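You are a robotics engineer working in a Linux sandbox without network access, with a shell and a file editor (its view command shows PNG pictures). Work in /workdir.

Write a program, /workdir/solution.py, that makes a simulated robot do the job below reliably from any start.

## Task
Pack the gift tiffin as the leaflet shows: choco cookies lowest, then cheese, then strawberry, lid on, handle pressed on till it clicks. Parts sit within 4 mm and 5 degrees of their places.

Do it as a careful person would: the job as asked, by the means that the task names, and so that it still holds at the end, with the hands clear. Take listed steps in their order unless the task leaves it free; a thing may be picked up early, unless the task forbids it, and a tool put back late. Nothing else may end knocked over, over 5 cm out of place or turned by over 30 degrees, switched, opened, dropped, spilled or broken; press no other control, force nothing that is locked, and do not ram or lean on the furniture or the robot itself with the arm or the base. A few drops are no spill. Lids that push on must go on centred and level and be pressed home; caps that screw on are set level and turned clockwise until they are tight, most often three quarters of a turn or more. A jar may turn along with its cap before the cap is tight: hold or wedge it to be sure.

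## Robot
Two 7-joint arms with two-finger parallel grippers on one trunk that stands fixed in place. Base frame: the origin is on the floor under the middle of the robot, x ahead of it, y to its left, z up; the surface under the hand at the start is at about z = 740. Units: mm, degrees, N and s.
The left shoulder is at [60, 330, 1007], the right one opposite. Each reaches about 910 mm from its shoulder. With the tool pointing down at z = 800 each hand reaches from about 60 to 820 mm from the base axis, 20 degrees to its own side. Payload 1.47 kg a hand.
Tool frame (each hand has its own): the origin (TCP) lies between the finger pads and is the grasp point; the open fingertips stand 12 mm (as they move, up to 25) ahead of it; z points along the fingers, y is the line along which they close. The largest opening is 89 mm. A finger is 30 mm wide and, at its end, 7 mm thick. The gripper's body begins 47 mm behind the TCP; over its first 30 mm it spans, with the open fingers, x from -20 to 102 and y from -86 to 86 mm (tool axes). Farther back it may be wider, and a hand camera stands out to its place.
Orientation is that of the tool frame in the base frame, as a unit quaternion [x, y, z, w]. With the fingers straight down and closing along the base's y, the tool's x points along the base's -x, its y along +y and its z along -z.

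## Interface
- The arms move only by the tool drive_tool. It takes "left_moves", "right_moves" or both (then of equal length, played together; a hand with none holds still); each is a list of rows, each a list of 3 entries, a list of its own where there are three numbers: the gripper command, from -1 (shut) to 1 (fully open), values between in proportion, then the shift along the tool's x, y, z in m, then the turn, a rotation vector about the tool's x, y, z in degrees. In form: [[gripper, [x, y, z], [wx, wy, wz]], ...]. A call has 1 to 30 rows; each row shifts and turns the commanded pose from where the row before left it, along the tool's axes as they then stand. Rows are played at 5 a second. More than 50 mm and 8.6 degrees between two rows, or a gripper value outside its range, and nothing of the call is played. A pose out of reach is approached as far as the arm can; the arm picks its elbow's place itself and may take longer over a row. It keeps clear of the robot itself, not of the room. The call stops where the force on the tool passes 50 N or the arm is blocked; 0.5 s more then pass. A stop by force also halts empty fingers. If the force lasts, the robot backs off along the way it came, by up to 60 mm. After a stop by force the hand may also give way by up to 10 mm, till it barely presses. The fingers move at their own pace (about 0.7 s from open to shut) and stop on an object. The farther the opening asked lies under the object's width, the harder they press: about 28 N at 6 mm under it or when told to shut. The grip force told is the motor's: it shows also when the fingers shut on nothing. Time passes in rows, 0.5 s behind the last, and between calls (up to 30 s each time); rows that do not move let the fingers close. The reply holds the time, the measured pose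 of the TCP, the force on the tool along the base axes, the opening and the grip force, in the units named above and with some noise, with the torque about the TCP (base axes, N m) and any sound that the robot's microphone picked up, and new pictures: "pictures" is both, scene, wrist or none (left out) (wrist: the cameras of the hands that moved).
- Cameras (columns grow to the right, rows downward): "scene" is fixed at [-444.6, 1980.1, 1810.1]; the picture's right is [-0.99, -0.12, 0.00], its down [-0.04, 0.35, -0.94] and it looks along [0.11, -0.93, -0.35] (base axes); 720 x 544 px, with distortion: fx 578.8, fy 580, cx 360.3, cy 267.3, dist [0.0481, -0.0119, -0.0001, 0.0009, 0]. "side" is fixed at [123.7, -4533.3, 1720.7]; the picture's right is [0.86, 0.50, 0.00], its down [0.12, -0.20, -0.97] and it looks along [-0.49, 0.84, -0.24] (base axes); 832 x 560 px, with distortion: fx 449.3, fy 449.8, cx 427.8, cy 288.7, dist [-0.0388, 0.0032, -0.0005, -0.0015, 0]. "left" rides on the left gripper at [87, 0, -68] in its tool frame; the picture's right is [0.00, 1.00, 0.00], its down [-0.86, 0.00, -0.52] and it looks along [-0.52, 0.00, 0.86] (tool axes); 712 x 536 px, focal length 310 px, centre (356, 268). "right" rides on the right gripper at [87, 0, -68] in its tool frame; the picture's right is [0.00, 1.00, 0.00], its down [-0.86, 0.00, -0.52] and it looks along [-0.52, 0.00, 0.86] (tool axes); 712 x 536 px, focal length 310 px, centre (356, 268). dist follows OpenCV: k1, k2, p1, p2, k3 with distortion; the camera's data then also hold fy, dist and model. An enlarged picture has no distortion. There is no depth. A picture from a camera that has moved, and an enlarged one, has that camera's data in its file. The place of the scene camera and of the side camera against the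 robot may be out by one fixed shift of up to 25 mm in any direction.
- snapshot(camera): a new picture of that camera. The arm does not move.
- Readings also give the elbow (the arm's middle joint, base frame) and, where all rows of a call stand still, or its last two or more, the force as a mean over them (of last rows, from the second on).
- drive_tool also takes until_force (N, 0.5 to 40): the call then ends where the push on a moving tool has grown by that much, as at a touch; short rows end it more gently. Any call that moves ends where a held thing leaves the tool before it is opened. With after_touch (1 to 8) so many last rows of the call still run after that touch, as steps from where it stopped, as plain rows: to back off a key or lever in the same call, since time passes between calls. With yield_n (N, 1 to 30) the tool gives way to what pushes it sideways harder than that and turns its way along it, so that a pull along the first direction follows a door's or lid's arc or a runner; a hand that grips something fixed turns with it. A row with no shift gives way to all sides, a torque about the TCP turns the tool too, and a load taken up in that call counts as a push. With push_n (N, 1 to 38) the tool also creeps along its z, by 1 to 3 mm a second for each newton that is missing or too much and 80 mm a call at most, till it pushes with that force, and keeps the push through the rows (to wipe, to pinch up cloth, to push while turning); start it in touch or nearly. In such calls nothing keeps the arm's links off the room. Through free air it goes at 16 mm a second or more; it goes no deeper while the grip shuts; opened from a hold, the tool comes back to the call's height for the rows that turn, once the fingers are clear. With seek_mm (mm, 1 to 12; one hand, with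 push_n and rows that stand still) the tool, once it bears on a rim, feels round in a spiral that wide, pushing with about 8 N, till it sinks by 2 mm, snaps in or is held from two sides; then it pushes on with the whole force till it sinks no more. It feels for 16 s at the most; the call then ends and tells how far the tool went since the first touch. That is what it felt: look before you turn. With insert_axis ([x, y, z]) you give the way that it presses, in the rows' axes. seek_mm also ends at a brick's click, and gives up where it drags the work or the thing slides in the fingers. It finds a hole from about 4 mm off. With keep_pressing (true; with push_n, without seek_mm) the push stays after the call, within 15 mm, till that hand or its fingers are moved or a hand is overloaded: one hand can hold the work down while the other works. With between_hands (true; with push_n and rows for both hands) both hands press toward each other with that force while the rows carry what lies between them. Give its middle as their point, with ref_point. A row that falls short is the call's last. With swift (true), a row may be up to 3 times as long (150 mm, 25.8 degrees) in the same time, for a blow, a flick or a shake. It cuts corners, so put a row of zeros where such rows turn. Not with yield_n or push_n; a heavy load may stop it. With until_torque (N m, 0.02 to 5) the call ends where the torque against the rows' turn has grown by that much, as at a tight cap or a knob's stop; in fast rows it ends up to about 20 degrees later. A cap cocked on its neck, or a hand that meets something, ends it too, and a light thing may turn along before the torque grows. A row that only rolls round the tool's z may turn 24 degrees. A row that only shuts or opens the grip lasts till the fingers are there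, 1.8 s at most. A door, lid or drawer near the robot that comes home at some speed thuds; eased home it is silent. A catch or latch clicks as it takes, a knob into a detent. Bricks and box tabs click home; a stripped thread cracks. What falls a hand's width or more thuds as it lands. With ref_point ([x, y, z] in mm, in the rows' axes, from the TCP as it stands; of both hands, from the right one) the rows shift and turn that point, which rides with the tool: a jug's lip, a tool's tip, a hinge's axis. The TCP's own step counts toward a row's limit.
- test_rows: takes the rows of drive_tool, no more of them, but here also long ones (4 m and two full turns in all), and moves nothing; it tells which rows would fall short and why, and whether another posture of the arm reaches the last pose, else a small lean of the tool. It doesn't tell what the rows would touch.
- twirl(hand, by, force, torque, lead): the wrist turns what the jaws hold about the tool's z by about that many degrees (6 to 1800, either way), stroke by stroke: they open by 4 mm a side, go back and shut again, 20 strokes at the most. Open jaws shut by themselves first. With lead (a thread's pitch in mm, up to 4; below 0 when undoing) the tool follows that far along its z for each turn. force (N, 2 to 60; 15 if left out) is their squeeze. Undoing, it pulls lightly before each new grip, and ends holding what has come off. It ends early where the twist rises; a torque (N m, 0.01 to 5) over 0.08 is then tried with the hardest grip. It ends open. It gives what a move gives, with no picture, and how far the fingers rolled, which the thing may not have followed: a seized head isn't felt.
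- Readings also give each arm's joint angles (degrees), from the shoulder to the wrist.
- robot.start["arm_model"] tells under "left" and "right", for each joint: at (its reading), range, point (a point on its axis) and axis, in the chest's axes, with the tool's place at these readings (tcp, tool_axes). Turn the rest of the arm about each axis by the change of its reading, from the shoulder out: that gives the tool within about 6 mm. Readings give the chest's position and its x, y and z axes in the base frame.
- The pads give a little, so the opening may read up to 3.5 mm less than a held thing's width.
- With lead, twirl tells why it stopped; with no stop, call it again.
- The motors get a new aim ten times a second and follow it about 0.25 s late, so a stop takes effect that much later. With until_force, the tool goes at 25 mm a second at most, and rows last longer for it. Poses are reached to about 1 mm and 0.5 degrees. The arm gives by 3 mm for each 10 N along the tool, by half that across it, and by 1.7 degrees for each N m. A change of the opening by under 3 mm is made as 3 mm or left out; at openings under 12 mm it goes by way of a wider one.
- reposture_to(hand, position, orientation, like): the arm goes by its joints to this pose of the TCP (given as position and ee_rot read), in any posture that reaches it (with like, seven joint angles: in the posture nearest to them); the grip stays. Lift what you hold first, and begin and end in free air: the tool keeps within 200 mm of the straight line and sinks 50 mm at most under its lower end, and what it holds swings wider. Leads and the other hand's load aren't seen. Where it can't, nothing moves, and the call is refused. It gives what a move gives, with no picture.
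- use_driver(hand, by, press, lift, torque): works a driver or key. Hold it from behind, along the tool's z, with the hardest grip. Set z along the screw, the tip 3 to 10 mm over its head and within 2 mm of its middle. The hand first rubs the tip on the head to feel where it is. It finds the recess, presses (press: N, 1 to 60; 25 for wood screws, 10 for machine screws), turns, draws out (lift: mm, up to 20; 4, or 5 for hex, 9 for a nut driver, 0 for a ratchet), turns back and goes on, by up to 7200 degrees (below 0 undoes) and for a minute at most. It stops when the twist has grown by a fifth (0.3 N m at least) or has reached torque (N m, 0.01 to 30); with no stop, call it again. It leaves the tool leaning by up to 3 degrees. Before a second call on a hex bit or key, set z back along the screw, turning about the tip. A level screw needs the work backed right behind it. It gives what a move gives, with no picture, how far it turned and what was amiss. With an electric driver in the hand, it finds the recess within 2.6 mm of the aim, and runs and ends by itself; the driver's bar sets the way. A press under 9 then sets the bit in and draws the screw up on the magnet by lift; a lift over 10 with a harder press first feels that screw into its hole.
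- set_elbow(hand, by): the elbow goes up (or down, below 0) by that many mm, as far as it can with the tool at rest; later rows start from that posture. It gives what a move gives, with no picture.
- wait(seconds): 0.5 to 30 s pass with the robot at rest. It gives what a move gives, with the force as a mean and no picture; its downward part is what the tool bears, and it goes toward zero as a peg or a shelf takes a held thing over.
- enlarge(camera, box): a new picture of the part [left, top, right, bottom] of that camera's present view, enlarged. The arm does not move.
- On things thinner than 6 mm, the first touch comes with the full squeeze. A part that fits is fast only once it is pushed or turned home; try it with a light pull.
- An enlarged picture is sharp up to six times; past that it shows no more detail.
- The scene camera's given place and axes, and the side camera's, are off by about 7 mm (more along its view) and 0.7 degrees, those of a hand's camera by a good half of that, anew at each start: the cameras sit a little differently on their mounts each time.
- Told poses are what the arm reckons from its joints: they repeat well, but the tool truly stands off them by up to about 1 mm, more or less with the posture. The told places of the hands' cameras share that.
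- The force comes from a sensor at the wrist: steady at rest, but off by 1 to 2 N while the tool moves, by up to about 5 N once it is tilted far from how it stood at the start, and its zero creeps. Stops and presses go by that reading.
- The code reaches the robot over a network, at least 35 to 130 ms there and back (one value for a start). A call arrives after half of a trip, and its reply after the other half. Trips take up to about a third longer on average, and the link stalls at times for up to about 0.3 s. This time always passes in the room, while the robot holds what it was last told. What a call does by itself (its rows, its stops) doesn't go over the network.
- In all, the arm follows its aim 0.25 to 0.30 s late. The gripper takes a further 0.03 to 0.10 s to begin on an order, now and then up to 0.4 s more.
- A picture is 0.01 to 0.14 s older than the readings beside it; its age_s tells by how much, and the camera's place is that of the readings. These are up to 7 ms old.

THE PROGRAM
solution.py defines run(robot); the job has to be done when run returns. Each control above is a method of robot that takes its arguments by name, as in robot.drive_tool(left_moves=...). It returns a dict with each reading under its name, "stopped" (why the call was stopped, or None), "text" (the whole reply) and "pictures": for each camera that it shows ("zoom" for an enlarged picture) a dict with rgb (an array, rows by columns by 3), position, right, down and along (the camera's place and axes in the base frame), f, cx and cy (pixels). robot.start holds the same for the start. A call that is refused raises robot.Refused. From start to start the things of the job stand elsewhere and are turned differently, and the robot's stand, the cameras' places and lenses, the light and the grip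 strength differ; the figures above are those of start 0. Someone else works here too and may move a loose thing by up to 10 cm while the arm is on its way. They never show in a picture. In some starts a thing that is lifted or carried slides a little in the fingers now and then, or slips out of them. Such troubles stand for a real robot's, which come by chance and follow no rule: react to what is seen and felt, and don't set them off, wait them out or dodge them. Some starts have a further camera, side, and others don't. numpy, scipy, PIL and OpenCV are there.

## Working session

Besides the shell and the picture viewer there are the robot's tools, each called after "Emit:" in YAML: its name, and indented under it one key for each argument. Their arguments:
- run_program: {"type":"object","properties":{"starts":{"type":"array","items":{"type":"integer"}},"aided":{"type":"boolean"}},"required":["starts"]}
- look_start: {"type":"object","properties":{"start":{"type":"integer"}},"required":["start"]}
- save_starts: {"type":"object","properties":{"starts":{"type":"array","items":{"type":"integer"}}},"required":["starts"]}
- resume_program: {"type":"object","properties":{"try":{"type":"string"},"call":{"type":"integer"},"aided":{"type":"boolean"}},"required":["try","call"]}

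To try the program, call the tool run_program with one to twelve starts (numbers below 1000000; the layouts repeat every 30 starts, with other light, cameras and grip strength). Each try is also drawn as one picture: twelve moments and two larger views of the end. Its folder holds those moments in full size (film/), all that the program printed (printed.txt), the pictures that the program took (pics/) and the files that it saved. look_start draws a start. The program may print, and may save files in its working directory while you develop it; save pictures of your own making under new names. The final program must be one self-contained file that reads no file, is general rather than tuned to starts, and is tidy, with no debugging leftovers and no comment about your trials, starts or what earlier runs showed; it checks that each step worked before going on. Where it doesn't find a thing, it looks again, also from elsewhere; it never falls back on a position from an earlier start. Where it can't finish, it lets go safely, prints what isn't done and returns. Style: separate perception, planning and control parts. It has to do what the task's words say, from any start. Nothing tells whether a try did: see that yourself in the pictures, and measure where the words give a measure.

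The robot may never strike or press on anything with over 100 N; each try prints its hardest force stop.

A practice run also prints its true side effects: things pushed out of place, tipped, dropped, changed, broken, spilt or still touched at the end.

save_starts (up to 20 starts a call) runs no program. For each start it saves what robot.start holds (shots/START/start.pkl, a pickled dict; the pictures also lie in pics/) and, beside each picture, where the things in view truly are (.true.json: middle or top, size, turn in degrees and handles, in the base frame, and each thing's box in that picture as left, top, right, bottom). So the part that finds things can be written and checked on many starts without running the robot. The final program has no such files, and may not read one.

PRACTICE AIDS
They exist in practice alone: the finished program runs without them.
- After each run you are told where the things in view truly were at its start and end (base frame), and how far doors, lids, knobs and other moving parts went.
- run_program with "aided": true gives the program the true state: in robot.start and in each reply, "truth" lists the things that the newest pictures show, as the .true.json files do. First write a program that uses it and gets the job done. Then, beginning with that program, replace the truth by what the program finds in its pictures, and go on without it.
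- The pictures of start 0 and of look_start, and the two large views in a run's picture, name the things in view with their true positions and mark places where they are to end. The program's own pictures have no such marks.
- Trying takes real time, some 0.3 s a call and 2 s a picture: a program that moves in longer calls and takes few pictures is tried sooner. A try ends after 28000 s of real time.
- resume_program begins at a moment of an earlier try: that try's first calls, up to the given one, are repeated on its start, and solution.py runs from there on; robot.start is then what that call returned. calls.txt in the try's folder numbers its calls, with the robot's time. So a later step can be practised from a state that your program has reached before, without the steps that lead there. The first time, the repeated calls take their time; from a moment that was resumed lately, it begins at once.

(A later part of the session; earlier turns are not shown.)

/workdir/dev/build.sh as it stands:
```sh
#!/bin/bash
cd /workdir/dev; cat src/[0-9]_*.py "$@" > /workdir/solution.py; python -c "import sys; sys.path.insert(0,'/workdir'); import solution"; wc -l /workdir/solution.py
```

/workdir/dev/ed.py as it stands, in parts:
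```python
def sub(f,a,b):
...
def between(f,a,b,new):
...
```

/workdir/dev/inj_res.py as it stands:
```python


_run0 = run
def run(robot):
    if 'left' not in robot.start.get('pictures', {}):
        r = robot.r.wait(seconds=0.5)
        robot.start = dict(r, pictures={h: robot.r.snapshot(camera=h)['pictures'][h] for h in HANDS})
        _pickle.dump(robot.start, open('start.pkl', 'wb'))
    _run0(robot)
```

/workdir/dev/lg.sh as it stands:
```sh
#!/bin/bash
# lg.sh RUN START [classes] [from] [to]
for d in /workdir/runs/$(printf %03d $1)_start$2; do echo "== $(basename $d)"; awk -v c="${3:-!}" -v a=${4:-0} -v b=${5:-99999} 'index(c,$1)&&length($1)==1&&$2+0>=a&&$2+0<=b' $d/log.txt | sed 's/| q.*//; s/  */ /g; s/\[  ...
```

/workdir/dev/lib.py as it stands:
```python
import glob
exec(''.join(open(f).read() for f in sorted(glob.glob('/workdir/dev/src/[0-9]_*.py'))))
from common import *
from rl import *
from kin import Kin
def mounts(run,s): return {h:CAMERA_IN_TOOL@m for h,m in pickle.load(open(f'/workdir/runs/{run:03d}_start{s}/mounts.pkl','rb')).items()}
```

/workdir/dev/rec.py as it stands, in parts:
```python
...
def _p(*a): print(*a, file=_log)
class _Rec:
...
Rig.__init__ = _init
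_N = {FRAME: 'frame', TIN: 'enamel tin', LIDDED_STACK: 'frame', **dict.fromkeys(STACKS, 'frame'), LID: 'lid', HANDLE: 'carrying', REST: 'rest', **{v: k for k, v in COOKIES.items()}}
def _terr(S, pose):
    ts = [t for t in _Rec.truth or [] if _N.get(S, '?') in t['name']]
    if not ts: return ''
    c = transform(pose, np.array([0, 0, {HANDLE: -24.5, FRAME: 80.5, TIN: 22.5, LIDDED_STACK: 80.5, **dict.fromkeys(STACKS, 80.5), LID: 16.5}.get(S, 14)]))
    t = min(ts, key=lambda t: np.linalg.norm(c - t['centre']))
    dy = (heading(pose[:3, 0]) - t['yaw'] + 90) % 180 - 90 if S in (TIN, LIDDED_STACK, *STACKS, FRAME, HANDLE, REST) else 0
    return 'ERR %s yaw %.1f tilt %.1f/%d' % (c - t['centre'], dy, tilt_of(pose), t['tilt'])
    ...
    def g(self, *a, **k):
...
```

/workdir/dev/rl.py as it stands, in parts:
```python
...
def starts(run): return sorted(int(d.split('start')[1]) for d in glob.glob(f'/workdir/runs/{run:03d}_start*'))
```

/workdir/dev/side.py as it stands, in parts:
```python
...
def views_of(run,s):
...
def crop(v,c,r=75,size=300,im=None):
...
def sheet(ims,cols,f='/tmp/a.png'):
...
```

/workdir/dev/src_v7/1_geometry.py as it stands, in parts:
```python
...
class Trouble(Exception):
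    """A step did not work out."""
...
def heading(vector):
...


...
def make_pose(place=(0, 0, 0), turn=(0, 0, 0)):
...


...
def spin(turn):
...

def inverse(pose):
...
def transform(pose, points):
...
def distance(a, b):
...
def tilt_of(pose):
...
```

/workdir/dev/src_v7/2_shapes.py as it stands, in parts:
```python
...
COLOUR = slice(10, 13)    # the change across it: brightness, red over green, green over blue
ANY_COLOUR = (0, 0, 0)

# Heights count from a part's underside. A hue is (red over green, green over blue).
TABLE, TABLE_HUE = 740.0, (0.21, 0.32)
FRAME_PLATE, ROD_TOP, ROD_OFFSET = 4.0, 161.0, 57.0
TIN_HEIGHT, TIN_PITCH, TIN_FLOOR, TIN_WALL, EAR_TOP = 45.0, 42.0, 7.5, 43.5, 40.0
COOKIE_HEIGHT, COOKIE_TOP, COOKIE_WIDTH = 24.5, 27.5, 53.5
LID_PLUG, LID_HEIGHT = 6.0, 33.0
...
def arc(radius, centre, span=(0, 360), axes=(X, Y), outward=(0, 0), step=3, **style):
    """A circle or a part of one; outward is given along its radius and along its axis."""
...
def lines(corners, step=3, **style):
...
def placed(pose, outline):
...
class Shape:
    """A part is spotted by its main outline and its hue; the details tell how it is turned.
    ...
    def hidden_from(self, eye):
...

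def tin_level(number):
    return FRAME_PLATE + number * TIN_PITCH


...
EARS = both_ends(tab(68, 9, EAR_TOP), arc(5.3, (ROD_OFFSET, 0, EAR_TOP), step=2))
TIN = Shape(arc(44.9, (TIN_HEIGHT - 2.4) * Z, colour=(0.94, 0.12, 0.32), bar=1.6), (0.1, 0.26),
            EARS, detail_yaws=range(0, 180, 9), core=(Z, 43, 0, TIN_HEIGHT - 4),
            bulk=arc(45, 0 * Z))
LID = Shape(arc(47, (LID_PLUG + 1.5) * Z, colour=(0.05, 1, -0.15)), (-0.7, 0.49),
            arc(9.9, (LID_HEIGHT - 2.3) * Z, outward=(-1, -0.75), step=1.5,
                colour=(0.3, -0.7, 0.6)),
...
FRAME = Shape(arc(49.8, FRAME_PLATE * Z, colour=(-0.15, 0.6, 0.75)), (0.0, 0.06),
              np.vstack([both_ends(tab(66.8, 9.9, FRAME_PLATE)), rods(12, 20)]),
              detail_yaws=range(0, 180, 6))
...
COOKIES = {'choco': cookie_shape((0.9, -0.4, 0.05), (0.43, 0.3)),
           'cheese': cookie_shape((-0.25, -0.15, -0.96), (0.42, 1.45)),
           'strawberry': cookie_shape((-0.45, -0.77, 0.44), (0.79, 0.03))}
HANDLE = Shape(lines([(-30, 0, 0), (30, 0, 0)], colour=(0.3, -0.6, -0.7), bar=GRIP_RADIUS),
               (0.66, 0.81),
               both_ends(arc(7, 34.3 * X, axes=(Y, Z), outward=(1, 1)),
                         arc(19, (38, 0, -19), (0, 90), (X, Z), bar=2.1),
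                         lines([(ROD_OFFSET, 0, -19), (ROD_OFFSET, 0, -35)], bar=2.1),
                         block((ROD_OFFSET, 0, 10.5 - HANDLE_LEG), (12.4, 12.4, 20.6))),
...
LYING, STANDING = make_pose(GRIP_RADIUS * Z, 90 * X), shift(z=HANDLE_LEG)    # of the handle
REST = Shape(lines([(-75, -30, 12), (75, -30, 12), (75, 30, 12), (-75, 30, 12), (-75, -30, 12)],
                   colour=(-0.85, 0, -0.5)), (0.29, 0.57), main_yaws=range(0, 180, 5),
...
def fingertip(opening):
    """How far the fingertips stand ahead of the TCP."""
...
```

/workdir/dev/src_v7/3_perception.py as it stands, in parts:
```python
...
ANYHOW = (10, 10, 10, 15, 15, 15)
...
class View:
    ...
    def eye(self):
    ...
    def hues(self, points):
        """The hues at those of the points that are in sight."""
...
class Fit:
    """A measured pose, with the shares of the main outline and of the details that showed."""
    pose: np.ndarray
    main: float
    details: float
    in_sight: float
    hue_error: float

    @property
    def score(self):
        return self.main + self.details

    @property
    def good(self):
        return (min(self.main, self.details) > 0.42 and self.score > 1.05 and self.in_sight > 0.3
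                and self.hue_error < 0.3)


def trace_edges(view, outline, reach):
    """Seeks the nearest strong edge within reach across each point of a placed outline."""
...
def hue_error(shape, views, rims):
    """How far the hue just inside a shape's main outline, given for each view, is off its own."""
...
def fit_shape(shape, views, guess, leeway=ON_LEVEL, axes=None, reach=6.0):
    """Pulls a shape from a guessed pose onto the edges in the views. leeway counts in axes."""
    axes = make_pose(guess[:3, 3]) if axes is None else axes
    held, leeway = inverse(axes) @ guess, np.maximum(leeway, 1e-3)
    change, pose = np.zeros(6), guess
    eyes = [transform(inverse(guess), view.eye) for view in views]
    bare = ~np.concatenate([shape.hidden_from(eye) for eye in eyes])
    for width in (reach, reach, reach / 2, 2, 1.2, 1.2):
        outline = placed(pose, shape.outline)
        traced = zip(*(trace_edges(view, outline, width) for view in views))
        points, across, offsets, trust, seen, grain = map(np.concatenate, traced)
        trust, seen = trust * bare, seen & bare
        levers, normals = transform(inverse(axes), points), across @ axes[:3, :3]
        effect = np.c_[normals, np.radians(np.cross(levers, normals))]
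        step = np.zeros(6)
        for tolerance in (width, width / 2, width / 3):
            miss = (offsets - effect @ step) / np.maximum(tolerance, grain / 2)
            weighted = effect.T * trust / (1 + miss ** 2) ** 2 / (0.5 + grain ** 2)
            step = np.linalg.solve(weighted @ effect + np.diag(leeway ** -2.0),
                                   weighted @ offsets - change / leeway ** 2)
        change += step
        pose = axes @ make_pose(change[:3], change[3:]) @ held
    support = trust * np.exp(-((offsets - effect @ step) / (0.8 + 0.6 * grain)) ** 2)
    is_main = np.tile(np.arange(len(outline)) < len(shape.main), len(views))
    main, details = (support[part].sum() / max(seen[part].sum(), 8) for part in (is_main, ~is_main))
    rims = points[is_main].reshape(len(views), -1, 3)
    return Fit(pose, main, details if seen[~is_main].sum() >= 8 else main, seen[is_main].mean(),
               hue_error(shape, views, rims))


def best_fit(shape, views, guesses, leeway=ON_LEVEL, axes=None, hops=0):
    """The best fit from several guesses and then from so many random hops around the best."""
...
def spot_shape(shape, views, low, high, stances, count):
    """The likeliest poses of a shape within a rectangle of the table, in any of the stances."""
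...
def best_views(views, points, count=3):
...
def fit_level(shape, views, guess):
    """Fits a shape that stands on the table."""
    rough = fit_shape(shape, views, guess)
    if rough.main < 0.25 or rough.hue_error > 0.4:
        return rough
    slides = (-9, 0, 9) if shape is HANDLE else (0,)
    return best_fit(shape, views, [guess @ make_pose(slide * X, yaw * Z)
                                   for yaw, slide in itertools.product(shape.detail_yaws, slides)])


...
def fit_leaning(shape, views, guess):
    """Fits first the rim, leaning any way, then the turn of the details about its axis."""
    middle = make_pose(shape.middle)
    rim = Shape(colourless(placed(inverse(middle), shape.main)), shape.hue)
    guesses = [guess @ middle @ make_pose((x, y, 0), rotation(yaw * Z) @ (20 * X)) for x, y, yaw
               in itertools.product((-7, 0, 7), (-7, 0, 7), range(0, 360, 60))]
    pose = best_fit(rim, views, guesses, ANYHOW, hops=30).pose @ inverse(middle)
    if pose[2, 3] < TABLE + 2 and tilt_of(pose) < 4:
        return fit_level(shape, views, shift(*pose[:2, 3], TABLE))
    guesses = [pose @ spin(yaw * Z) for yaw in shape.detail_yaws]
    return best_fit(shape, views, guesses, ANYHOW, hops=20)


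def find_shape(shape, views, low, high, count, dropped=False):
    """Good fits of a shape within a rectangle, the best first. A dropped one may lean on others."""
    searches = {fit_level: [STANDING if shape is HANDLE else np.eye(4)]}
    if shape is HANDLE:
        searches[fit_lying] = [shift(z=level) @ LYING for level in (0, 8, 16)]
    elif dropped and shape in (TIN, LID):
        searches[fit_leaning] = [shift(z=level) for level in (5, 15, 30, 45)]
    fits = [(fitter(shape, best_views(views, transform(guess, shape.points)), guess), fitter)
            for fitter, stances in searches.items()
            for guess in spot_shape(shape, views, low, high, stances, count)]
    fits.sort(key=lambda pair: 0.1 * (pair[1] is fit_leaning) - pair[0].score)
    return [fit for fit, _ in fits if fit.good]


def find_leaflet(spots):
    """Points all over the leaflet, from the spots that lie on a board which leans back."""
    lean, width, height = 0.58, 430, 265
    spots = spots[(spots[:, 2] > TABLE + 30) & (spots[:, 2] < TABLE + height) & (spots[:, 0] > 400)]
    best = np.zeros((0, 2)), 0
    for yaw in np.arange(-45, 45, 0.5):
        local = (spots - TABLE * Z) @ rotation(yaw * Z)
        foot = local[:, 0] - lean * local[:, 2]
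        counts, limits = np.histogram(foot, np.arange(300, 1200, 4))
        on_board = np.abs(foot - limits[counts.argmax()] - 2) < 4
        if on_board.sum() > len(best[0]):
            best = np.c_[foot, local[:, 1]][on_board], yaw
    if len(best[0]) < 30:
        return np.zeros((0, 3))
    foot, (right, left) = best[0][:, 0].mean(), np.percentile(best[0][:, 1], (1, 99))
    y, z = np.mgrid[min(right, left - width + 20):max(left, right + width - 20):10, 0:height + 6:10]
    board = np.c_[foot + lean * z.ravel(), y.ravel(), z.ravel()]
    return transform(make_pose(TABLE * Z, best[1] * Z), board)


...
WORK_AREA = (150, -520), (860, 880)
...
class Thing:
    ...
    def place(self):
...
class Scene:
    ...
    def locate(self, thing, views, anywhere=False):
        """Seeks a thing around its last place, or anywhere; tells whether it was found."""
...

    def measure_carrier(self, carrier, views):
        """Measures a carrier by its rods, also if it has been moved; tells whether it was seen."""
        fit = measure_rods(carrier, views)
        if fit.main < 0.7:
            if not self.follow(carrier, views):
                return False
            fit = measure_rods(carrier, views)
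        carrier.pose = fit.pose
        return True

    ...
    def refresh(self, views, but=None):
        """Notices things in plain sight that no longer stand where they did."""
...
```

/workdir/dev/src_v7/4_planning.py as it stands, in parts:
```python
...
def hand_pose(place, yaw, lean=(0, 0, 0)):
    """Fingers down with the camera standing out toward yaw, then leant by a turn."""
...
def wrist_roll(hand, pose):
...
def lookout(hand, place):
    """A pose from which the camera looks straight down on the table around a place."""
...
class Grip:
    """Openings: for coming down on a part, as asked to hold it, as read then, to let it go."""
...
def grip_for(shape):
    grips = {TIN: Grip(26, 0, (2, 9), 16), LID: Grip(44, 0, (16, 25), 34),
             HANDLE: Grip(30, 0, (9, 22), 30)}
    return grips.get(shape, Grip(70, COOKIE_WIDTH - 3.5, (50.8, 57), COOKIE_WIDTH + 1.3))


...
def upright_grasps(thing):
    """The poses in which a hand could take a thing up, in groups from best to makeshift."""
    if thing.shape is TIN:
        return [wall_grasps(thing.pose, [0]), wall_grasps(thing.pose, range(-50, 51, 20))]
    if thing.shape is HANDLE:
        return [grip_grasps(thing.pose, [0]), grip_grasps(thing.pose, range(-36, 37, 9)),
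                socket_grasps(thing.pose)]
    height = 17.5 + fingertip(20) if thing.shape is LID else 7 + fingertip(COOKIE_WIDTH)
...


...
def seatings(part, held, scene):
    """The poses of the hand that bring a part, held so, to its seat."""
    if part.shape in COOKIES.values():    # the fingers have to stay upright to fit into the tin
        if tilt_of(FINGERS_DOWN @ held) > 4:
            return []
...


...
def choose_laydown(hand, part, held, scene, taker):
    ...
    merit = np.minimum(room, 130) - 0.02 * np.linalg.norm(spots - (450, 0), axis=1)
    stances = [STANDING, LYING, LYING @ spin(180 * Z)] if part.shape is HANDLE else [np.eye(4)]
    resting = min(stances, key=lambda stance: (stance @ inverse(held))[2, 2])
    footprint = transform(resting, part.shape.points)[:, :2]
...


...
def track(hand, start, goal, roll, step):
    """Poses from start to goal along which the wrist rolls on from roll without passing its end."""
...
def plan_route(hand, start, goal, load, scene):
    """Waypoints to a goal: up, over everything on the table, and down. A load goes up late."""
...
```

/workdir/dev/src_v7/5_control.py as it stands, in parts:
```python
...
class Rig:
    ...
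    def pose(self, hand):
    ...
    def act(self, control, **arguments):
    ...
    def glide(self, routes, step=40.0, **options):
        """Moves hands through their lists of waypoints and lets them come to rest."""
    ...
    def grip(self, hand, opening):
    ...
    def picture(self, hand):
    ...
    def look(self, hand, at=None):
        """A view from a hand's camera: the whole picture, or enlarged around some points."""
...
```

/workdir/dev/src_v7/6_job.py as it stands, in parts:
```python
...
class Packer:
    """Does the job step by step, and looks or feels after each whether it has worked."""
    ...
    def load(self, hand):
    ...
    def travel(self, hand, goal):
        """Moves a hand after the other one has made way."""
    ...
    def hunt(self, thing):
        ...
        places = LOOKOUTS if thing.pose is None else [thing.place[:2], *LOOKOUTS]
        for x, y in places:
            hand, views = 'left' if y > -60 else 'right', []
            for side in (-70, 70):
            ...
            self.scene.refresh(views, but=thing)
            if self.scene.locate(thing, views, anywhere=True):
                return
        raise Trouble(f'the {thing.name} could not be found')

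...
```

View /tmp/a.png

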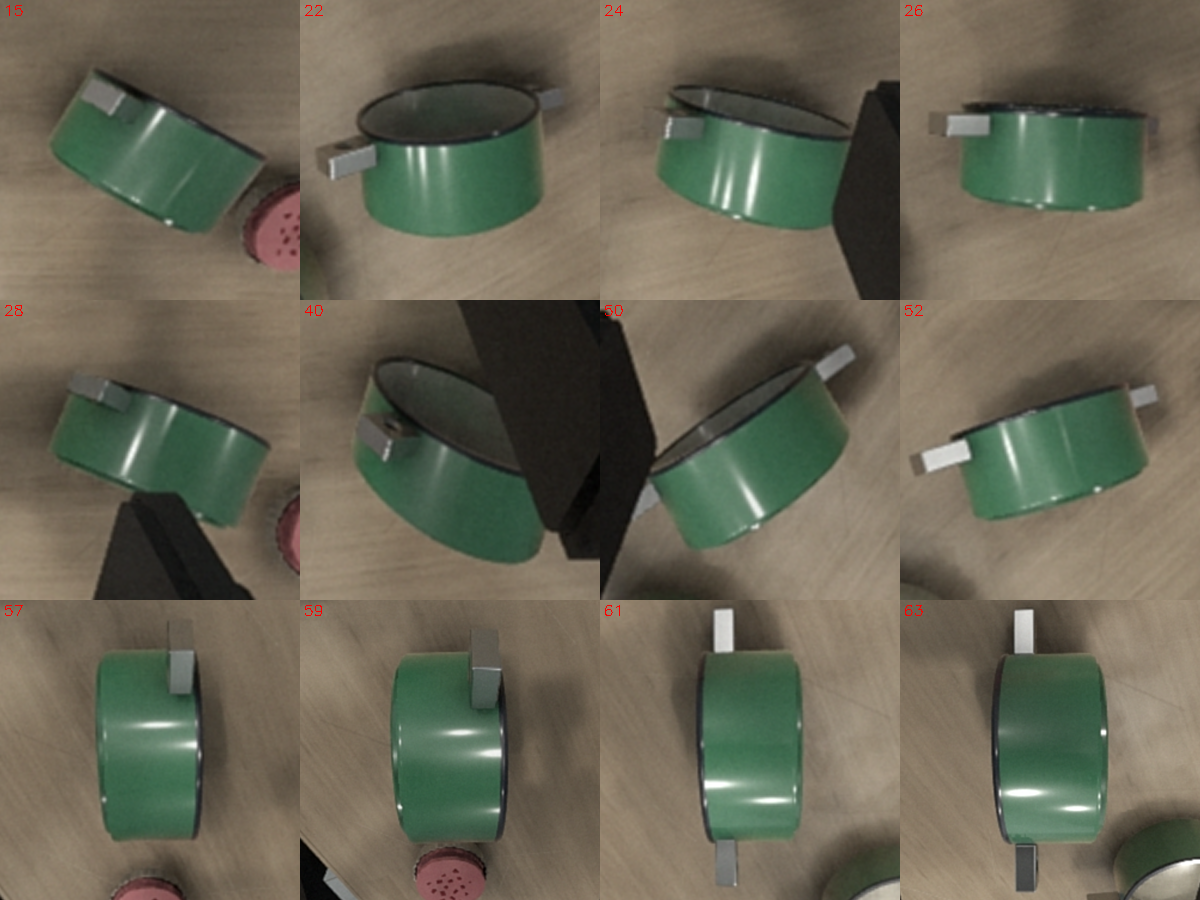

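```bash
cd /workdir/dev; cat > t3.py <<'E'
from ed import *
sub('2','''ANY_COLOUR = (0, 0, 0)
''','''ANY_COLOUR, OFF_GREEN, OFF_RIM = (0, 0, 0), (0.05, 1, -0.15), (0.94, 0.12, 0.32)
''')
between('2','''TIN = Shape(''','''            arc(9.9,''','''TIN = Shape(arc(44.9, (TIN_HEIGHT - 2.4) * Z, colour=OFF_RIM, bar=1.6), (0.1, 0.26), EARS,
            detail_yaws=range(0, 180, 9), core=(Z, 43, 0, TIN_HEIGHT - 4), bulk=arc(45, 0 * Z))
TOPPLED_TIN = toppled_tin_shape()
LID = Shape(arc(47, (LID_PLUG + 1.5) * Z, colour=OFF_GREEN), GREEN,
''')
sub('2','''TABLE, TABLE_HUE = 740.0, (0.21, 0.32)
''','''TABLE, TABLE_HUE, GREEN = 740.0, (0.21, 0.32), (-0.7, 0.49)
''')
sub('2','''TIN_HEIGHT, TIN_PITCH, TIN_FLOOR, TIN_WALL, EAR_TOP = 45.0, 42.0, 7.5, 43.5, 40.0
''','''TIN_HEIGHT, TIN_PITCH, TIN_FLOOR, EAR_TOP = 45.0, 42.0, 7.5, 40.0
TIN_WALL, TIN_RADIUS = 43.5, 46.0
''')
sub('2','''def tin_level(number):
''','''def toppled_tin_shape():
    """A tin that stands on its side like a wheel, open toward y: its green wall and its rim."""
    def circle(radius, y, span=(0, 180), **style):
        return arc(radius, (0, y, TIN_RADIUS), span, (np.sign(y) * X, Z), **style)

    axle = [(0, -17, TIN_RADIUS), (0, 8, TIN_RADIUS)]
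    wall = [circle(44, -21.5, colour=OFF_GREEN), circle(45.5, 19, colour=OFF_GREEN),
            lines(axle, 2, colour=OFF_GREEN, bar=TIN_RADIUS)]
    bulk = [circle(TIN_RADIUS, y, (0, 360)) for y in (-20, 0.1, 22)]
    bulk += [circle(68, 13, span) for span in ((-40, 40), (140, 220))]    # where the ears may be
    return Shape(np.vstack(wall), GREEN, circle(44.9, 20.1, colour=OFF_RIM, bar=1.6),
                 range(0, 180, 10), range(0, 360, 180), (Y, 43, -20, 19), np.vstack(bulk))


def tin_level(number):
''')
E
python t3.py; python - <<'E'
from side import *
import time
V=views_of(31,119); K=list(V); c=np.array([373.,151,786])
fs=lambda f:'%s yaw %.0f tilt %.0f  %.2f %.2f vis %.2f hue %.2f'%(f.pose[:3,3].round(1),heading(f.pose[:,0]),tilt_of(f.pose),f.main,f.details,f.in_sight,f.hue_error)
for ks in [K[:10]]+[K[i:i+2] for i in range(10,24,2)]:
    t=time.time(); vs=[V[k] for k in ks]
    print(ks[:2],'TOP',*map(fs,find_shape(TOPPLED_TIN,vs,*WORK_AREA,3)),'%.1fs'%(time.time()-t))
    for f in find_shape(TIN,vs,*WORK_AREA,4,True):
        if min(np.hypot(*(f.pose[:2,3]-p)) for p in [(344,301),(600,546)])>70: print('   false',fs(f))
P=make_pose((373,151,740),-116*Z); ims=[]
for n in (22,26,50,40,57,59,61,63):
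    f=fit_shape(TOPPLED_TIN,[V[n]],P); g=fit_shape(TOPPLED_TIN,[V[n]],P@spin(180*Z)); print(n,fs(f),'| flipped %.2f %.2f'%(g.main,g.details), np.median(V[n].hues(transform(P,arc(45,(0,-3,46),(50,130),(X,Z))[:,:3])),axis=0).round(2))
    im,pr=crop(V[n],c,65)
    p,a,o,t,seen,gr=trace_edges(V[n],placed(f.pose,TOPPLED_TIN.outline),1.2)
    for u,tt,ss in zip(pr(p),t,seen&~TOPPLED_TIN.hidden_from(transform(inverse(f.pose),V[n].eye))):
        if ss: cv2.circle(im,tuple(u.round().astype(int)),1,(255,0,0) if tt>.5 else (0,0,255),-1)
    ims.append(im)
sheet(ims,4)
E
```

```text
[3, 4] TOP [374.  151.2 740. ] yaw -114 tilt 0  0.52 0.65 vis 1.00 hue 0.06 1.8s
[22, 24] TOP [374.2 149.9 740. ] yaw -113 tilt 0  0.70 0.69 vis 0.83 hue 0.10 1.5s
   false [819.8  -8.5 748.8] yaw 24 tilt 21  0.72 0.44 vis 0.46 hue 0.02
[26, 28] TOP [374.8 151.4 740. ] yaw -115 tilt 0  0.61 0.65 vis 0.94 hue 0.02 1.4s
[31, 33] TOP 1.4s
[36, 38] TOP 1.5s
   false [534.  138.1 744.5] yaw 71 tilt 8  0.45 0.67 vis 0.53 hue 0.27
[40, 42] TOP [376.2 154.3 740. ] yaw -118 tilt 0  0.64 0.65 vis 0.75 hue 0.09 1.1s
[45, 47] TOP 1.3s
   false [401.8 147.6 745.6] yaw 83 tilt 21  0.92 0.63 vis 1.00 hue 0.04
   false [401.8 147.6 745.6] yaw 83 tilt 21  0.92 0.63 vis 1.00 hue 0.04
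[50, 52] TOP [373.2 149.1 740. ] yaw -115 tilt 0  0.69 0.73 vis 0.94 hue 0.10 1.4s
   false [670.3 210.4 806.6] yaw -170 tilt 46  0.69 0.96 vis 0.64 hue 0.11
   false [845.6 286.1 768.6] yaw 69 tilt 38  0.68 0.58 vis 0.43 hue 0.02
22 [374.7 150.6 740. ] yaw -116 tilt 0  0.69 0.67 vis 1.00 hue 0.14 | flipped 0.55 0.15 [-0.82  0.52]
26 [374.6 151.7 740. ] yaw -115 tilt 0  0.64 0.62 vis 1.00 hue 0.12 | flipped 0.58 0.39 [-0.81  0.51]
50 [374.7 150.9 740. ] yaw -117 tilt 0  0.76 0.86 vis 0.85 hue 0.10 | flipped 0.71 0.28 [-0.7  0.5]
40 [374.4 148.9 740. ] yaw -113 tilt 0  0.90 0.75 vis 0.62 hue 0.05 | flipped 0.69 0.38 [-0.82  0.49]
57 [374.9 152.5 740. ] yaw -114 tilt 0  0.66 0.77 vis 1.00 hue 0.10 | flipped 0.65 0.50 [-0.82  0.51]
59 [374.3 151.3 740. ] yaw -114 tilt 0  0.64 0.58 vis 1.00 hue 0.05 | flipped 0.58 0.33 [-0.73  0.45]
61 [373.1 149.8 740. ] yaw -116 tilt 0  0.69 0.76 vis 1.00 hue 0.07 | flipped 0.58 0.45 [-0.65  0.45]
63 [373.2 150.9 740. ] yaw -115 tilt 0  0.72 0.67 vis 1.00 hue 0.16 | flipped 0.63 0.26 [-0.5   0.38]
```

View /tmp/a.png

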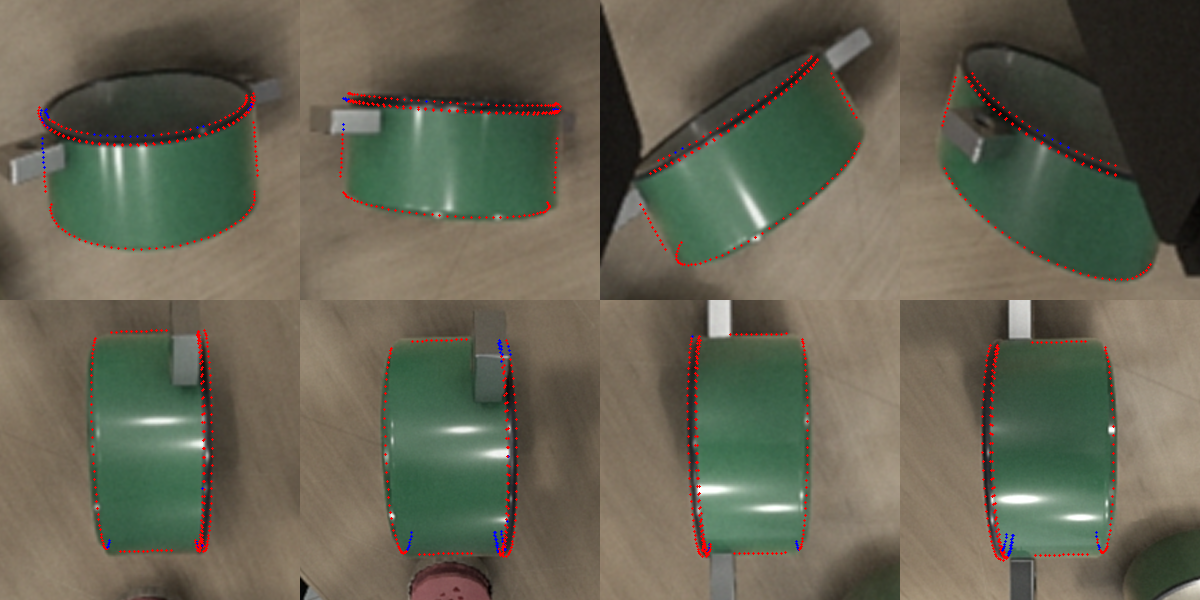

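```bash
cd /workdir/dev; cat > t4.py <<'E'
from ed import *
sub('2','''    wall = [circle(44, -21.5, colour=OFF_GREEN), circle(45.5, 19, colour=OFF_GREEN),
            lines(axle, 2, colour=OFF_GREEN, bar=TIN_RADIUS)]
''','''    wall = [circle(41.5, -22.3, (25, 155), colour=OFF_GREEN),
            circle(45.5, 19, (25, 155), colour=OFF_GREEN),
            lines(axle, 2, colour=OFF_GREEN, bar=TIN_RADIUS)]
''')
sub('2','''    def circle(radius, y, span=(0, 180), **style):
''','''    def circle(radius, y, span, **style):
''')
sub('2','''    return Shape(np.vstack(wall), GREEN, circle(44.9, 20.1, colour=OFF_RIM, bar=1.6),
''','''    return Shape(np.vstack(wall), GREEN, circle(44.9, 20.7, (25, 155), colour=OFF_RIM, bar=1.7),
''')
sub('3','''    pose = best_fit(rim, views, guesses, ANYHOW, hops=30).pose @ inverse(middle)
    if pose[2, 3] < TABLE + 2 and tilt_of(pose) < 4:
''','''    fit = best_fit(rim, views, guesses, ANYHOW, hops=30)
    pose = fit.pose @ inverse(middle)
    seen_twice = fit.in_sight * len(views) > 1.5    # in one view, any oval passes for a rim
    if not seen_twice or (pose[2, 3] < TABLE + 2 and tilt_of(pose) < 4):
''')
E
python t4.py; python - <<'E'
from side import *
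V=views_of(31,119); K=list(V); c=np.array([373.,151,786])
fs=lambda f:'%s yaw %.0f tilt %.0f  %.2f %.2f vis %.2f hue %.2f'%(f.pose[:3,3].round(1),heading(f.pose[:,0]),tilt_of(f.pose),f.main,f.details,f.in_sight,f.hue_error)
for ks in [K[:10]]+[K[i:i+2] for i in range(10,24,2)]:
    vs=[V[k] for k in ks]
    print(ks[:2],'TOP',*map(fs,find_shape(TOPPLED_TIN,vs,*WORK_AREA,3)))
    for f in find_shape(TIN,vs,*WORK_AREA,4,True):
        if min(np.hypot(*(f.pose[:2,3]-p)) for p in [(344,301),(600,546)])>70: print('   false',fs(f))
P=make_pose((373,151,740),-116*Z)
for n in (22,26,50,40,57,59,61,63):
    f=fit_shape(TOPPLED_TIN,[V[n]],P); g=fit_shape(TOPPLED_TIN,[V[n]],P@spin(180*Z)); print(n,fs(f),'| flipped %.2f %.2f'%(g.main,g.details))
print('false alarms on other starts')
for s in starts(28):
    V=views_of(28,s); vs=list(V.values()); out=[]
    for group in (vs[:10],vs[8:10],vs[:2]):
        fits=[fit_level(TOPPLED_TIN,best_views(group,transform(g,TOPPLED_TIN.points)),g) for g in spot_shape(TOPPLED_TIN,group,*WORK_AREA,[np.eye(4)],4)]
        f=max(fits,key=lambda f:f.score*(f.hue_error<.3)); out.append('%.2f %.2f v%.1f%s'%(f.main,f.details,f.in_sight,' GOOD' if f.good else ''))
    print(s,*out,sep=' | ')
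E
```

```text
[3, 4] TOP [373.7 151.3 740. ] yaw -115 tilt 0  0.62 0.69 vis 1.00 hue 0.05
[22, 24] TOP
[26, 28] TOP [374.3 151.6 740. ] yaw -115 tilt 0  0.70 0.78 vis 0.91 hue 0.01
[31, 33] TOP [372.9 147.7 740. ] yaw -115 tilt 0  0.78 0.90 vis 1.00 hue 0.16
[36, 38] TOP
[40, 42] TOP [376.2 154.8 740. ] yaw -119 tilt 0  0.63 0.48 vis 0.74 hue 0.08
[45, 47] TOP
[50, 52] TOP [372.8 149.4 740. ] yaw -115 tilt 0  0.73 0.78 vis 0.95 hue 0.09
22 [375.5 153.2 740. ] yaw -118 tilt 0  0.67 0.64 vis 1.00 hue 0.09 | flipped 0.48 0.18
26 [374.4 151.8 740. ] yaw -115 tilt 0  0.72 0.69 vis 1.00 hue 0.12 | flipped 0.75 0.16
50 [374.6 151.7 740. ] yaw -117 tilt 0  0.74 0.83 vis 0.88 hue 0.09 | flipped 0.73 0.15
40 [372.7 147.4 740. ] yaw -112 tilt 0  0.74 0.75 vis 0.66 hue 0.05 | flipped 0.69 0.15
57 [374.3 152.7 740. ] yaw -114 tilt 0  0.81 0.80 vis 1.00 hue 0.10 | flipped 0.74 0.30
59 [373.9 151.5 740. ] yaw -114 tilt 0  0.84 0.73 vis 1.00 hue 0.06 | flipped 0.59 0.32
61 [372.6 150.  740. ] yaw -115 tilt 0  0.77 0.81 vis 1.00 hue 0.09 | flipped 0.69 0.24
63 [373. 151. 740.] yaw -115 tilt 0  0.86 0.75 vis 1.00 hue 0.18 | flipped 0.72 0.14
false alarms on other starts
90 | 0.19 0.18 v1.0 | 0.16 0.16 v0.8 | 0.20 0.22 v0.7
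108 | 0.20 0.12 v1.0 | 0.13 0.16 v1.0 | 0.07 0.24 v1.0
109 | 0.22 0.11 v1.0 | 0.30 0.16 v1.0 | 0.34 0.18 v0.8
110 | 0.17 0.13 v1.0 | 0.19 0.46 v1.0 | 0.11 0.35 v1.0
111 | 0.24 0.17 v0.9 | 0.18 0.28 v1.0 | 0.18 0.30 v1.0
112 | 0.21 0.09 v1.0 | 0.30 0.27 v0.6 | 0.28 0.20 v1.0
113 | 0.18 0.17 v0.9 | 0.12 0.34 v1.0 | 0.33 0.28 v0.4
114 | 0.20 0.21 v1.0 | 0.15 0.16 v1.0 | 0.23 0.15 v1.0
115 | 0.26 0.18 v1.0 | 0.13 0.17 v0.3 | 0.21 0.16 v1.0
116 | 0.18 0.18 v1.0 | 0.18 0.16 v0.4 | 0.24 0.29 v0.6
117 | 0.20 0.27 v1.0 | 0.17 0.20 v1.0 | 0.21 0.30 v1.0
118 | 0.24 0.25 v0.9 | 0.15 0.19 v0.6 | 0.29 0.08 v1.0
```

```bash
cd /workdir/dev; python - <<'E'
from side import *
V=views_of(31,119); K=list(V)
P=make_pose((373.5,151.3,740),-115*Z)
def err(p): e=inverse(P)@p; return '(%.0f %.0f %.0f)'%(e[0,3],e[1,3],heading(e[:,0]))
for ks in [K[:10]]+[K[i:i+2] for i in range(10,24,2)]+[[k] for k in K[24:]]:
    vs=[V[k] for k in ks]
    G=spot_shape(TOPPLED_TIN,vs,*WORK_AREA,[np.eye(4)],6); i=min(range(6),key=lambda i:distance(G[i],P)); g=G[i]
    bv=best_views(vs,transform(g,TOPPLED_TIN.points)); r=fit_shape(TOPPLED_TIN,bv,g); f=fit_level(TOPPLED_TIN,bv,g)
    h=best_fit(TOPPLED_TIN,bv,[g@make_pose(s*X,y*Z) for s in (-9,0,9) for y in (0,180)])
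    print(ks[:2],'rank',i,err(g),len(bv),'rough %.2f %.2f'%(r.main,r.hue_error),err(f.pose),'%.2f'%f.score,'| slides',err(h.pose),'%.2f'%h.score)
E
```

```text
[3, 4] rank 0 (-4 -6 175) 3 rough 0.50 0.08 (-0 0 0) 1.32 | slides (-0 0 0) 1.32
[22, 24] rank 0 (-3 -8 -175) 2 rough 0.55 0.04 (2 1 5) 1.03 | slides (2 1 1) 1.39
[26, 28] rank 0 (-10 -6 175) 2 rough 0.66 0.03 (-1 1 0) 1.48 | slides (-1 1 0) 1.48
[31, 33] rank 0 (16 -7 -165) 1 rough 0.42 0.37 (4 1 -0) 1.68 | slides (4 1 -0) 1.68
[36, 38] rank 0 (-30 2 -175) 1 rough 0.71 inf (-14 -1 -171) 1.43 | slides (-10 -0 -173) 1.46
[40, 42] rank 0 (-14 -8 165) 1 rough 0.44 0.18 (-4 1 -4) 1.10 | slides (4 1 3) 1.50
[45, 47] rank 0 (14 -14 -165) 1 rough 0.38 0.08 (14 -3 -171) 0.48 | slides (2 -4 11) 0.69
[50, 52] rank 0 (9 -5 -175) 2 rough 0.73 0.07 (2 0 0) 1.52 | slides (2 0 0) 1.52
[57] rank 0 (-5 -4 -175) 1 rough 0.65 0.09 (-2 0 1) 1.61 | slides (-2 0 1) 1.61
[59] rank 0 (-7 -5 175) 1 rough 0.78 0.05 (-0 0 1) 1.58 | slides (-0 0 1) 1.58
[61] rank 0 (8 -3 -175) 1 rough 0.76 0.08 (1 -0 -0) 1.65 | slides (1 -0 -0) 1.65
[63] rank 0 (7 -6 -175) 1 rough 0.73 0.17 (1 -0 -0) 1.61 | slides (1 -0 -0) 1.61
```

```bash
cd /workdir/dev; cat > t5.py <<'E'
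from ed import *
sub('3','''    slides = (-9, 0, 9) if shape is HANDLE else (0,)
''','''    slides = (-9, 0, 9) if shape in (HANDLE, TOPPLED_TIN) else (0,)
''')
sub('3','''    def measure_carrier(self, carrier, views):
''','''    def locate_lost(self, thing, views):
        """Seeks a thing anywhere, a tin also on its side; tells whether it was found."""
        for shape in (TOPPLED_TIN, TIN) if thing in self.tins else (thing.shape,):
            thing.shape = shape
            if self.locate(thing, views, anywhere=True):
                return True
        return False

    def measure_carrier(self, carrier, views):
''')
sub('6','''            if self.scene.locate(thing, views, anywhere=True):
''','''            if self.scene.locate_lost(thing, views):
''')
sub('2','''REST = Shape(''','''TIPPING = make_pose(11 * Z, 38 * X)    # a toppled tin, leant so far that it sinks onto its foot
REST = Shape(''')
sub('4','''             HANDLE: Grip(30, 0, (9, 22), 30)}
''','''             HANDLE: Grip(30, 0, (9, 22), 30), TOPPLED_TIN: Grip(70, 0, (41, 49), 70)}
''')
sub('4','''    if thing.shape is HANDLE:
        return [grip_grasps''','''    if thing.shape is TOPPLED_TIN:
        height = 2 * TIN_RADIUS - 18 + fingertip(TIN_HEIGHT)
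        return [[thing.pose @ hand_pose(height * Z, yaw) for yaw in (0, 180)]]
    if thing.shape is HANDLE:
        return [grip_grasps''')
sub('4','''    if part.shape in COOKIES.values():    # the fingers''','''    if part.shape is TOPPLED_TIN:
        return []
    if part.shape in COOKIES.values():    # the fingers''')
sub('4','''    stances = [STANDING, LYING, LYING @ spin(180 * Z)] if part.shape is HANDLE else [np.eye(4)]
''','''    stances = {HANDLE: [STANDING, LYING, LYING @ spin(180 * Z)],
               TOPPLED_TIN: [TIPPING]}.get(part.shape, [np.eye(4)])
''')
sub('rec.py',"_N = {FRAME: 'frame', ","_N = {FRAME: 'frame', TOPPLED_TIN: 'enamel tin', ")
sub('rec.py',"{HANDLE: -24.5, ","{HANDLE: -24.5, TOPPLED_TIN: 46, ")
E
python t5.py; ./build.sh inj_res.py rec.py
```

```text
1941 /workdir/solution.py
```

Emit:
resume_program:
  try: "029_start119"
  call: 36
  aided: true

```text
start 119: the program ran to its end; ended at 822 s after 327 calls; force stops 0; side effects: none; picture: runs/032_start119/film.png
truly, at the start (base frame, mm): tiffin carrier frame middle [527.0, 110.0, 820.0], turned 87.0 degrees; enamel tin middle [344.0, 301.0, 762.0], turned -19.0 degrees; choco cookie stack middle [455.0, -209.0, 754.0], turned -113.0 degrees; enamel tin middle [577.0, 304.0, 762.0], turned -101.0 degrees; cheese cookie stack middle [323.0, -279.0, 754.0], turned -176.0 degrees; enamel tin middle [600.0, 546.0, 762.0], turned 41.0 degrees; strawberry cookie stack middle [320.0, 44.0, 754.0], turned 148.0 degrees; enamel lid middle [493.0, -42.0, 756.0], turned 58.0 degrees; carrying handle middle [657.0, -273.0, 754.0], turned 142.0 degrees; handle rest middle [613.0, -250.0, 752.0], turned -82.0 degrees; tiffin leaflet middle [767.0, 78.0, 873.0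], turned -87.0 degrees
truly, at the end (base frame, mm): tiffin carrier frame middle [541.0, 98.0, 820.0], turned 70.0 degrees; enamel tin middle [541.0, 97.0, 809.0], turned -110.0 degrees; choco cookie stack middle [540.0, 100.0, 766.0], turned -80.0 degrees; enamel tin middle [541.0, 99.0, 767.0], turned 70.0 degrees; cheese cookie stack middle [541.0, 99.0, 808.0], turned -180.0 degrees; enamel tin middle [541.0, 98.0, 851.0], turned -110.0 degrees; strawberry cookie stack middle [541.0, 99.0, 850.0], turned 106.0 degrees; enamel lid middle [540.0, 98.0, 884.0], turned 143.0 degrees; carrying handle middle [541.0, 98.0, 921.0], turned 70.0 degrees
Trying again with the tin: stopped in row 26 (left hand): the held thing left the tool; the commanded pose is now the measured one
Trying again with the choco cookies: the choco cookies had moved
The tiffin is packed and its handle has clicked.
cpu 51
```

```bash
cd /workdir/dev; ./lg.sh 32 119 '!>+' 16 75 | sed 's/| q.*//' | cut -c1-175
```

```text
== 032_start119
! 16 locate tin False survey
! 16 hunt tin
+ 18 t132 repos r n0 [399.9 -150.2 1079.8] e [-0.3 -0.3 -0.2] 0.2 F [-0.1 0. 0.4] w 88.8 0.1 
+ 28 fit measure_rods 2 0.93 0.93 vis 1.00 hue 0.31 moved [0.6 2.5 0.] ERR [-0.7 0.3 -0.5] yaw 0.4 tilt 0.0/0
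> 28 pick tin left
+ 30 fit follow enamel tin 0.82 0.82 vis 1.00 hue 0.07 moved [-1.7 -2.4 0.] ERR [-0.2 -1.1 0.] yaw 0.0 tilt 0.0/91
+ 32 fit follow enamel tin 0.86 0.71 vis 1.00 hue 0.18 moved [0.4 0.9 0.] ERR [0.2 -0.2 0.] yaw 0.0 tilt 0.0/91
! 36 held enamel tin 0.62 0.51 vis 0.72 hue 0.24 slid [0.5 -0. 0.3] [0. 0. -0.] ERR [-0.7 -0.8 1.1] yaw 0.0 tilt 0.0/91
! 36 lay_down left
! 38 held enamel tin 0.58 0.50 vis 0.71 hue 0.17 slid [0.3 -0. 0.2] [0. 0. -0.] ERR [1.1 -1. 1.8] yaw 0.0 tilt 38.1/53
+ 40 t182 drive l n13 [508.7 329.5 830.4] e [0.4 -0.6 6.] 0.4 F [0.4 -2.3 -0.1] w 45.2 28.1 TOUCH 
! 43 hunt tin
! 47 locate tin True locate_lost [497.3 15.4 740.] moved 372 ERR [153.3 -285.6 24.] yaw 0.0 tilt 0.0/0
> 47 pick tin left
+ 49 fit follow enamel tin 0.11 0.30 vis 1.00 hue 0.90 moved [-1.5 -3.9 -0.] ERR [151.8 -289.5 24.] yaw 0.0 tilt 0.0/0
! 49 locate tin False follow
! 49 hunt tin
! 53 locate tin False locate_lost
! 53 locate tin True locate_lost [513.4 341.2 740.] moved 326 ERR [-0.6 0.2 0.5] yaw 0.1 tilt 0.0/0
+ 57 fit measure_rods 2 0.92 0.92 vis 1.00 hue 0.31 moved [-0.1 -0.2 0.] ERR [-0.8 0.1 -0.5] yaw 0.2 tilt 0.0/0
> 57 pick tin left
+ 59 fit follow enamel tin 0.96 0.83 vis 1.00 hue 0.02 moved [-0.3 -0.4 0.] ERR [-0.9 -0.3 0.5] yaw -0.1 tilt 0.0/0
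+ 61 fit follow enamel tin 0.86 0.89 vis 0.87 hue 0.02 moved [0. -0.2 0.] ERR [-0.9 -0.5 0.5] yaw -0.1 tilt 0.0/0
+ 65 held enamel tin 0.85 0.91 vis 0.64 hue 0.02 slid [-0.3 0. -0.3] [0. 0.1 -0.4] ERR [-1.5 -0.6 1.4] yaw 0.4 tilt 0.0/0
> 65 seat
! 66 t244 drive l n29 [567.1 135.7 965.9] e [-13.7 52.3 0.6] 0.9 F [-0.1 -0.2 0.5] w 0.0 20.6 LEFT-TOOL heard: thud 
! 66 TROUBLE stopped in row 26 (left hand): the held thing left the tool; the commanded pose is now the measured one
> 66 recover tin
+ 67 t246 wait l n0 [567. 135.7 965.9] e [-0.1 0. 0.] 0.0 F [-0.1 -0.2 0.3] w 0.0 20.8 
! 69 hunt tin
! 73 locate tin False locate_lost
! 73 locate tin True locate_lost [490.5 223.5 740.] moved 200 ERR [-0.5 -0.5 0.5] yaw 0.9 tilt 0.0/0
> 73 pick tin left
+ 75 fit follow enamel tin 0.94 0.82 vis 1.00 hue 0.01 moved [-0.3 0.6 0.] ERR [-0.9 0.2 0.5] yaw 0.3 tilt 0.0/0
```

```bash
cd /workdir/dev; cat > t6.py <<'E'
from ed import *
sub('3','''    fit = best_fit(rim, views, guesses, ANYHOW, hops=30)
    pose = fit.pose @ inverse(middle)
    seen_twice = fit.in_sight * len(views) > 1.5    # in one view, any oval passes for a rim
    if not seen_twice or (pose[2, 3] < TABLE + 2 and tilt_of(pose) < 4):
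''','''    pose = best_fit(rim, views, guesses, ANYHOW, hops=30).pose @ inverse(middle)
    if pose[2, 3] < TABLE + 2 and tilt_of(pose) < 4:
''')
sub('3','''    in_sight: float
    hue_error: float
''','''    in_sight: float
    views: int
    hue_error: float
''')
sub('3','''               hue_error(shape, views, rims))
''','''               len(views), hue_error(shape, views, rims))
''')
between('3','''    fits = [(fitter(shape, best_views''','''

def find_leaflet''','''    rated = []
    for fitter, stances in searches.items():
        for guess in spot_shape(shape, views, low, high, stances, count):
            fit = fitter(shape, best_views(views, transform(guess, shape.points)), guess)
            doubtful = dropped and (fitter is fit_leaning or shape is TOPPLED_TIN)
            if fit.good and (fit.views * fit.in_sight > 1.5 or not doubtful):
                rated.append((fit.score - 0.1 * doubtful, fit))
    return [fit for _, fit in sorted(rated, key=lambda pair: -pair[0])]
''')
sub('3','''    """Good fits of a shape within a rectangle, the best first. A dropped one may lean on others."""
''','''    """Good fits of a shape within a rectangle, the best first.

    A dropped part may lean or have toppled; that is believed only if two views show it.
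    """
''')
between('6','''        for x, y in places:
''','''            if self.scene.locate_lost''','''        views = []
        for x, y in places:
            hand = 'left' if y > -60 else 'right'
            for side in (-70, 70):
                self.travel(hand, lookout(hand, (x, y + side)))
                views.append(self.look(hand))
            self.scene.refresh(views[-2:], but=thing)
''')
E
python t6.py; cat > inj4.py <<'E'


_dropped = []
_move = Packer.move
def _mv(self, hand, goal):
    rig = self.rig
    if hand == self.hand and self.part.shape in (TIN, LID) and self.part not in _dropped and np.hypot(*(goal[:2, 3] - self.scene.carrier.place[:2])) < 70 and rig.aim[hand][2, 3] < 900:
        _dropped.append(self.part); rng = np.random.default_rng(int(abs(goal[0, 3]) * 100))
        route = plan_route(hand, rig.aim[hand], goal, self.load(hand), self.scene)
        poses = [route[1]] + track(hand, route[1], route[2], wrist_roll(hand, route[1]), 5)[0]
        off = lambda p: np.hypot(*((p @ self.held)[:2, 3] - self.scene.carrier.place[:2]))
        poses = [p for p in poses if 25 < off(p) < 115] or poses
        at = poses[rng.integers(len(poses))]
        rig.glide({hand: [route[0], route[1], at]}, 30)
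        rig.grip(hand, grip_for(self.part.shape).release); rig.act('wait', seconds=2)
        rig.picture(hand); rig.picture('right')
        _p('! FORCED', self.part.name, self.scene.tins_packed, (inverse(self.scene.carrier.pose) @ at @ self.held)[:2, 3], [(t['name'][7:12], t['centre'], t['tilt']) for t in _Rec.truth if t['tilt'] > 3 and ('enamel' in t['name'] or 'cookie' in t['name'] or 'frame' in t['name'])])
        raise Trouble('x')
    _move(self, hand, goal)
Packer.move = _mv
_print = print
def print(s, *a):
    if not s.startswith('Trying'): _print(s[-70:], *a)
E
./build.sh inj4.py rec.py
```

```text
1961 /workdir/solution.py
```

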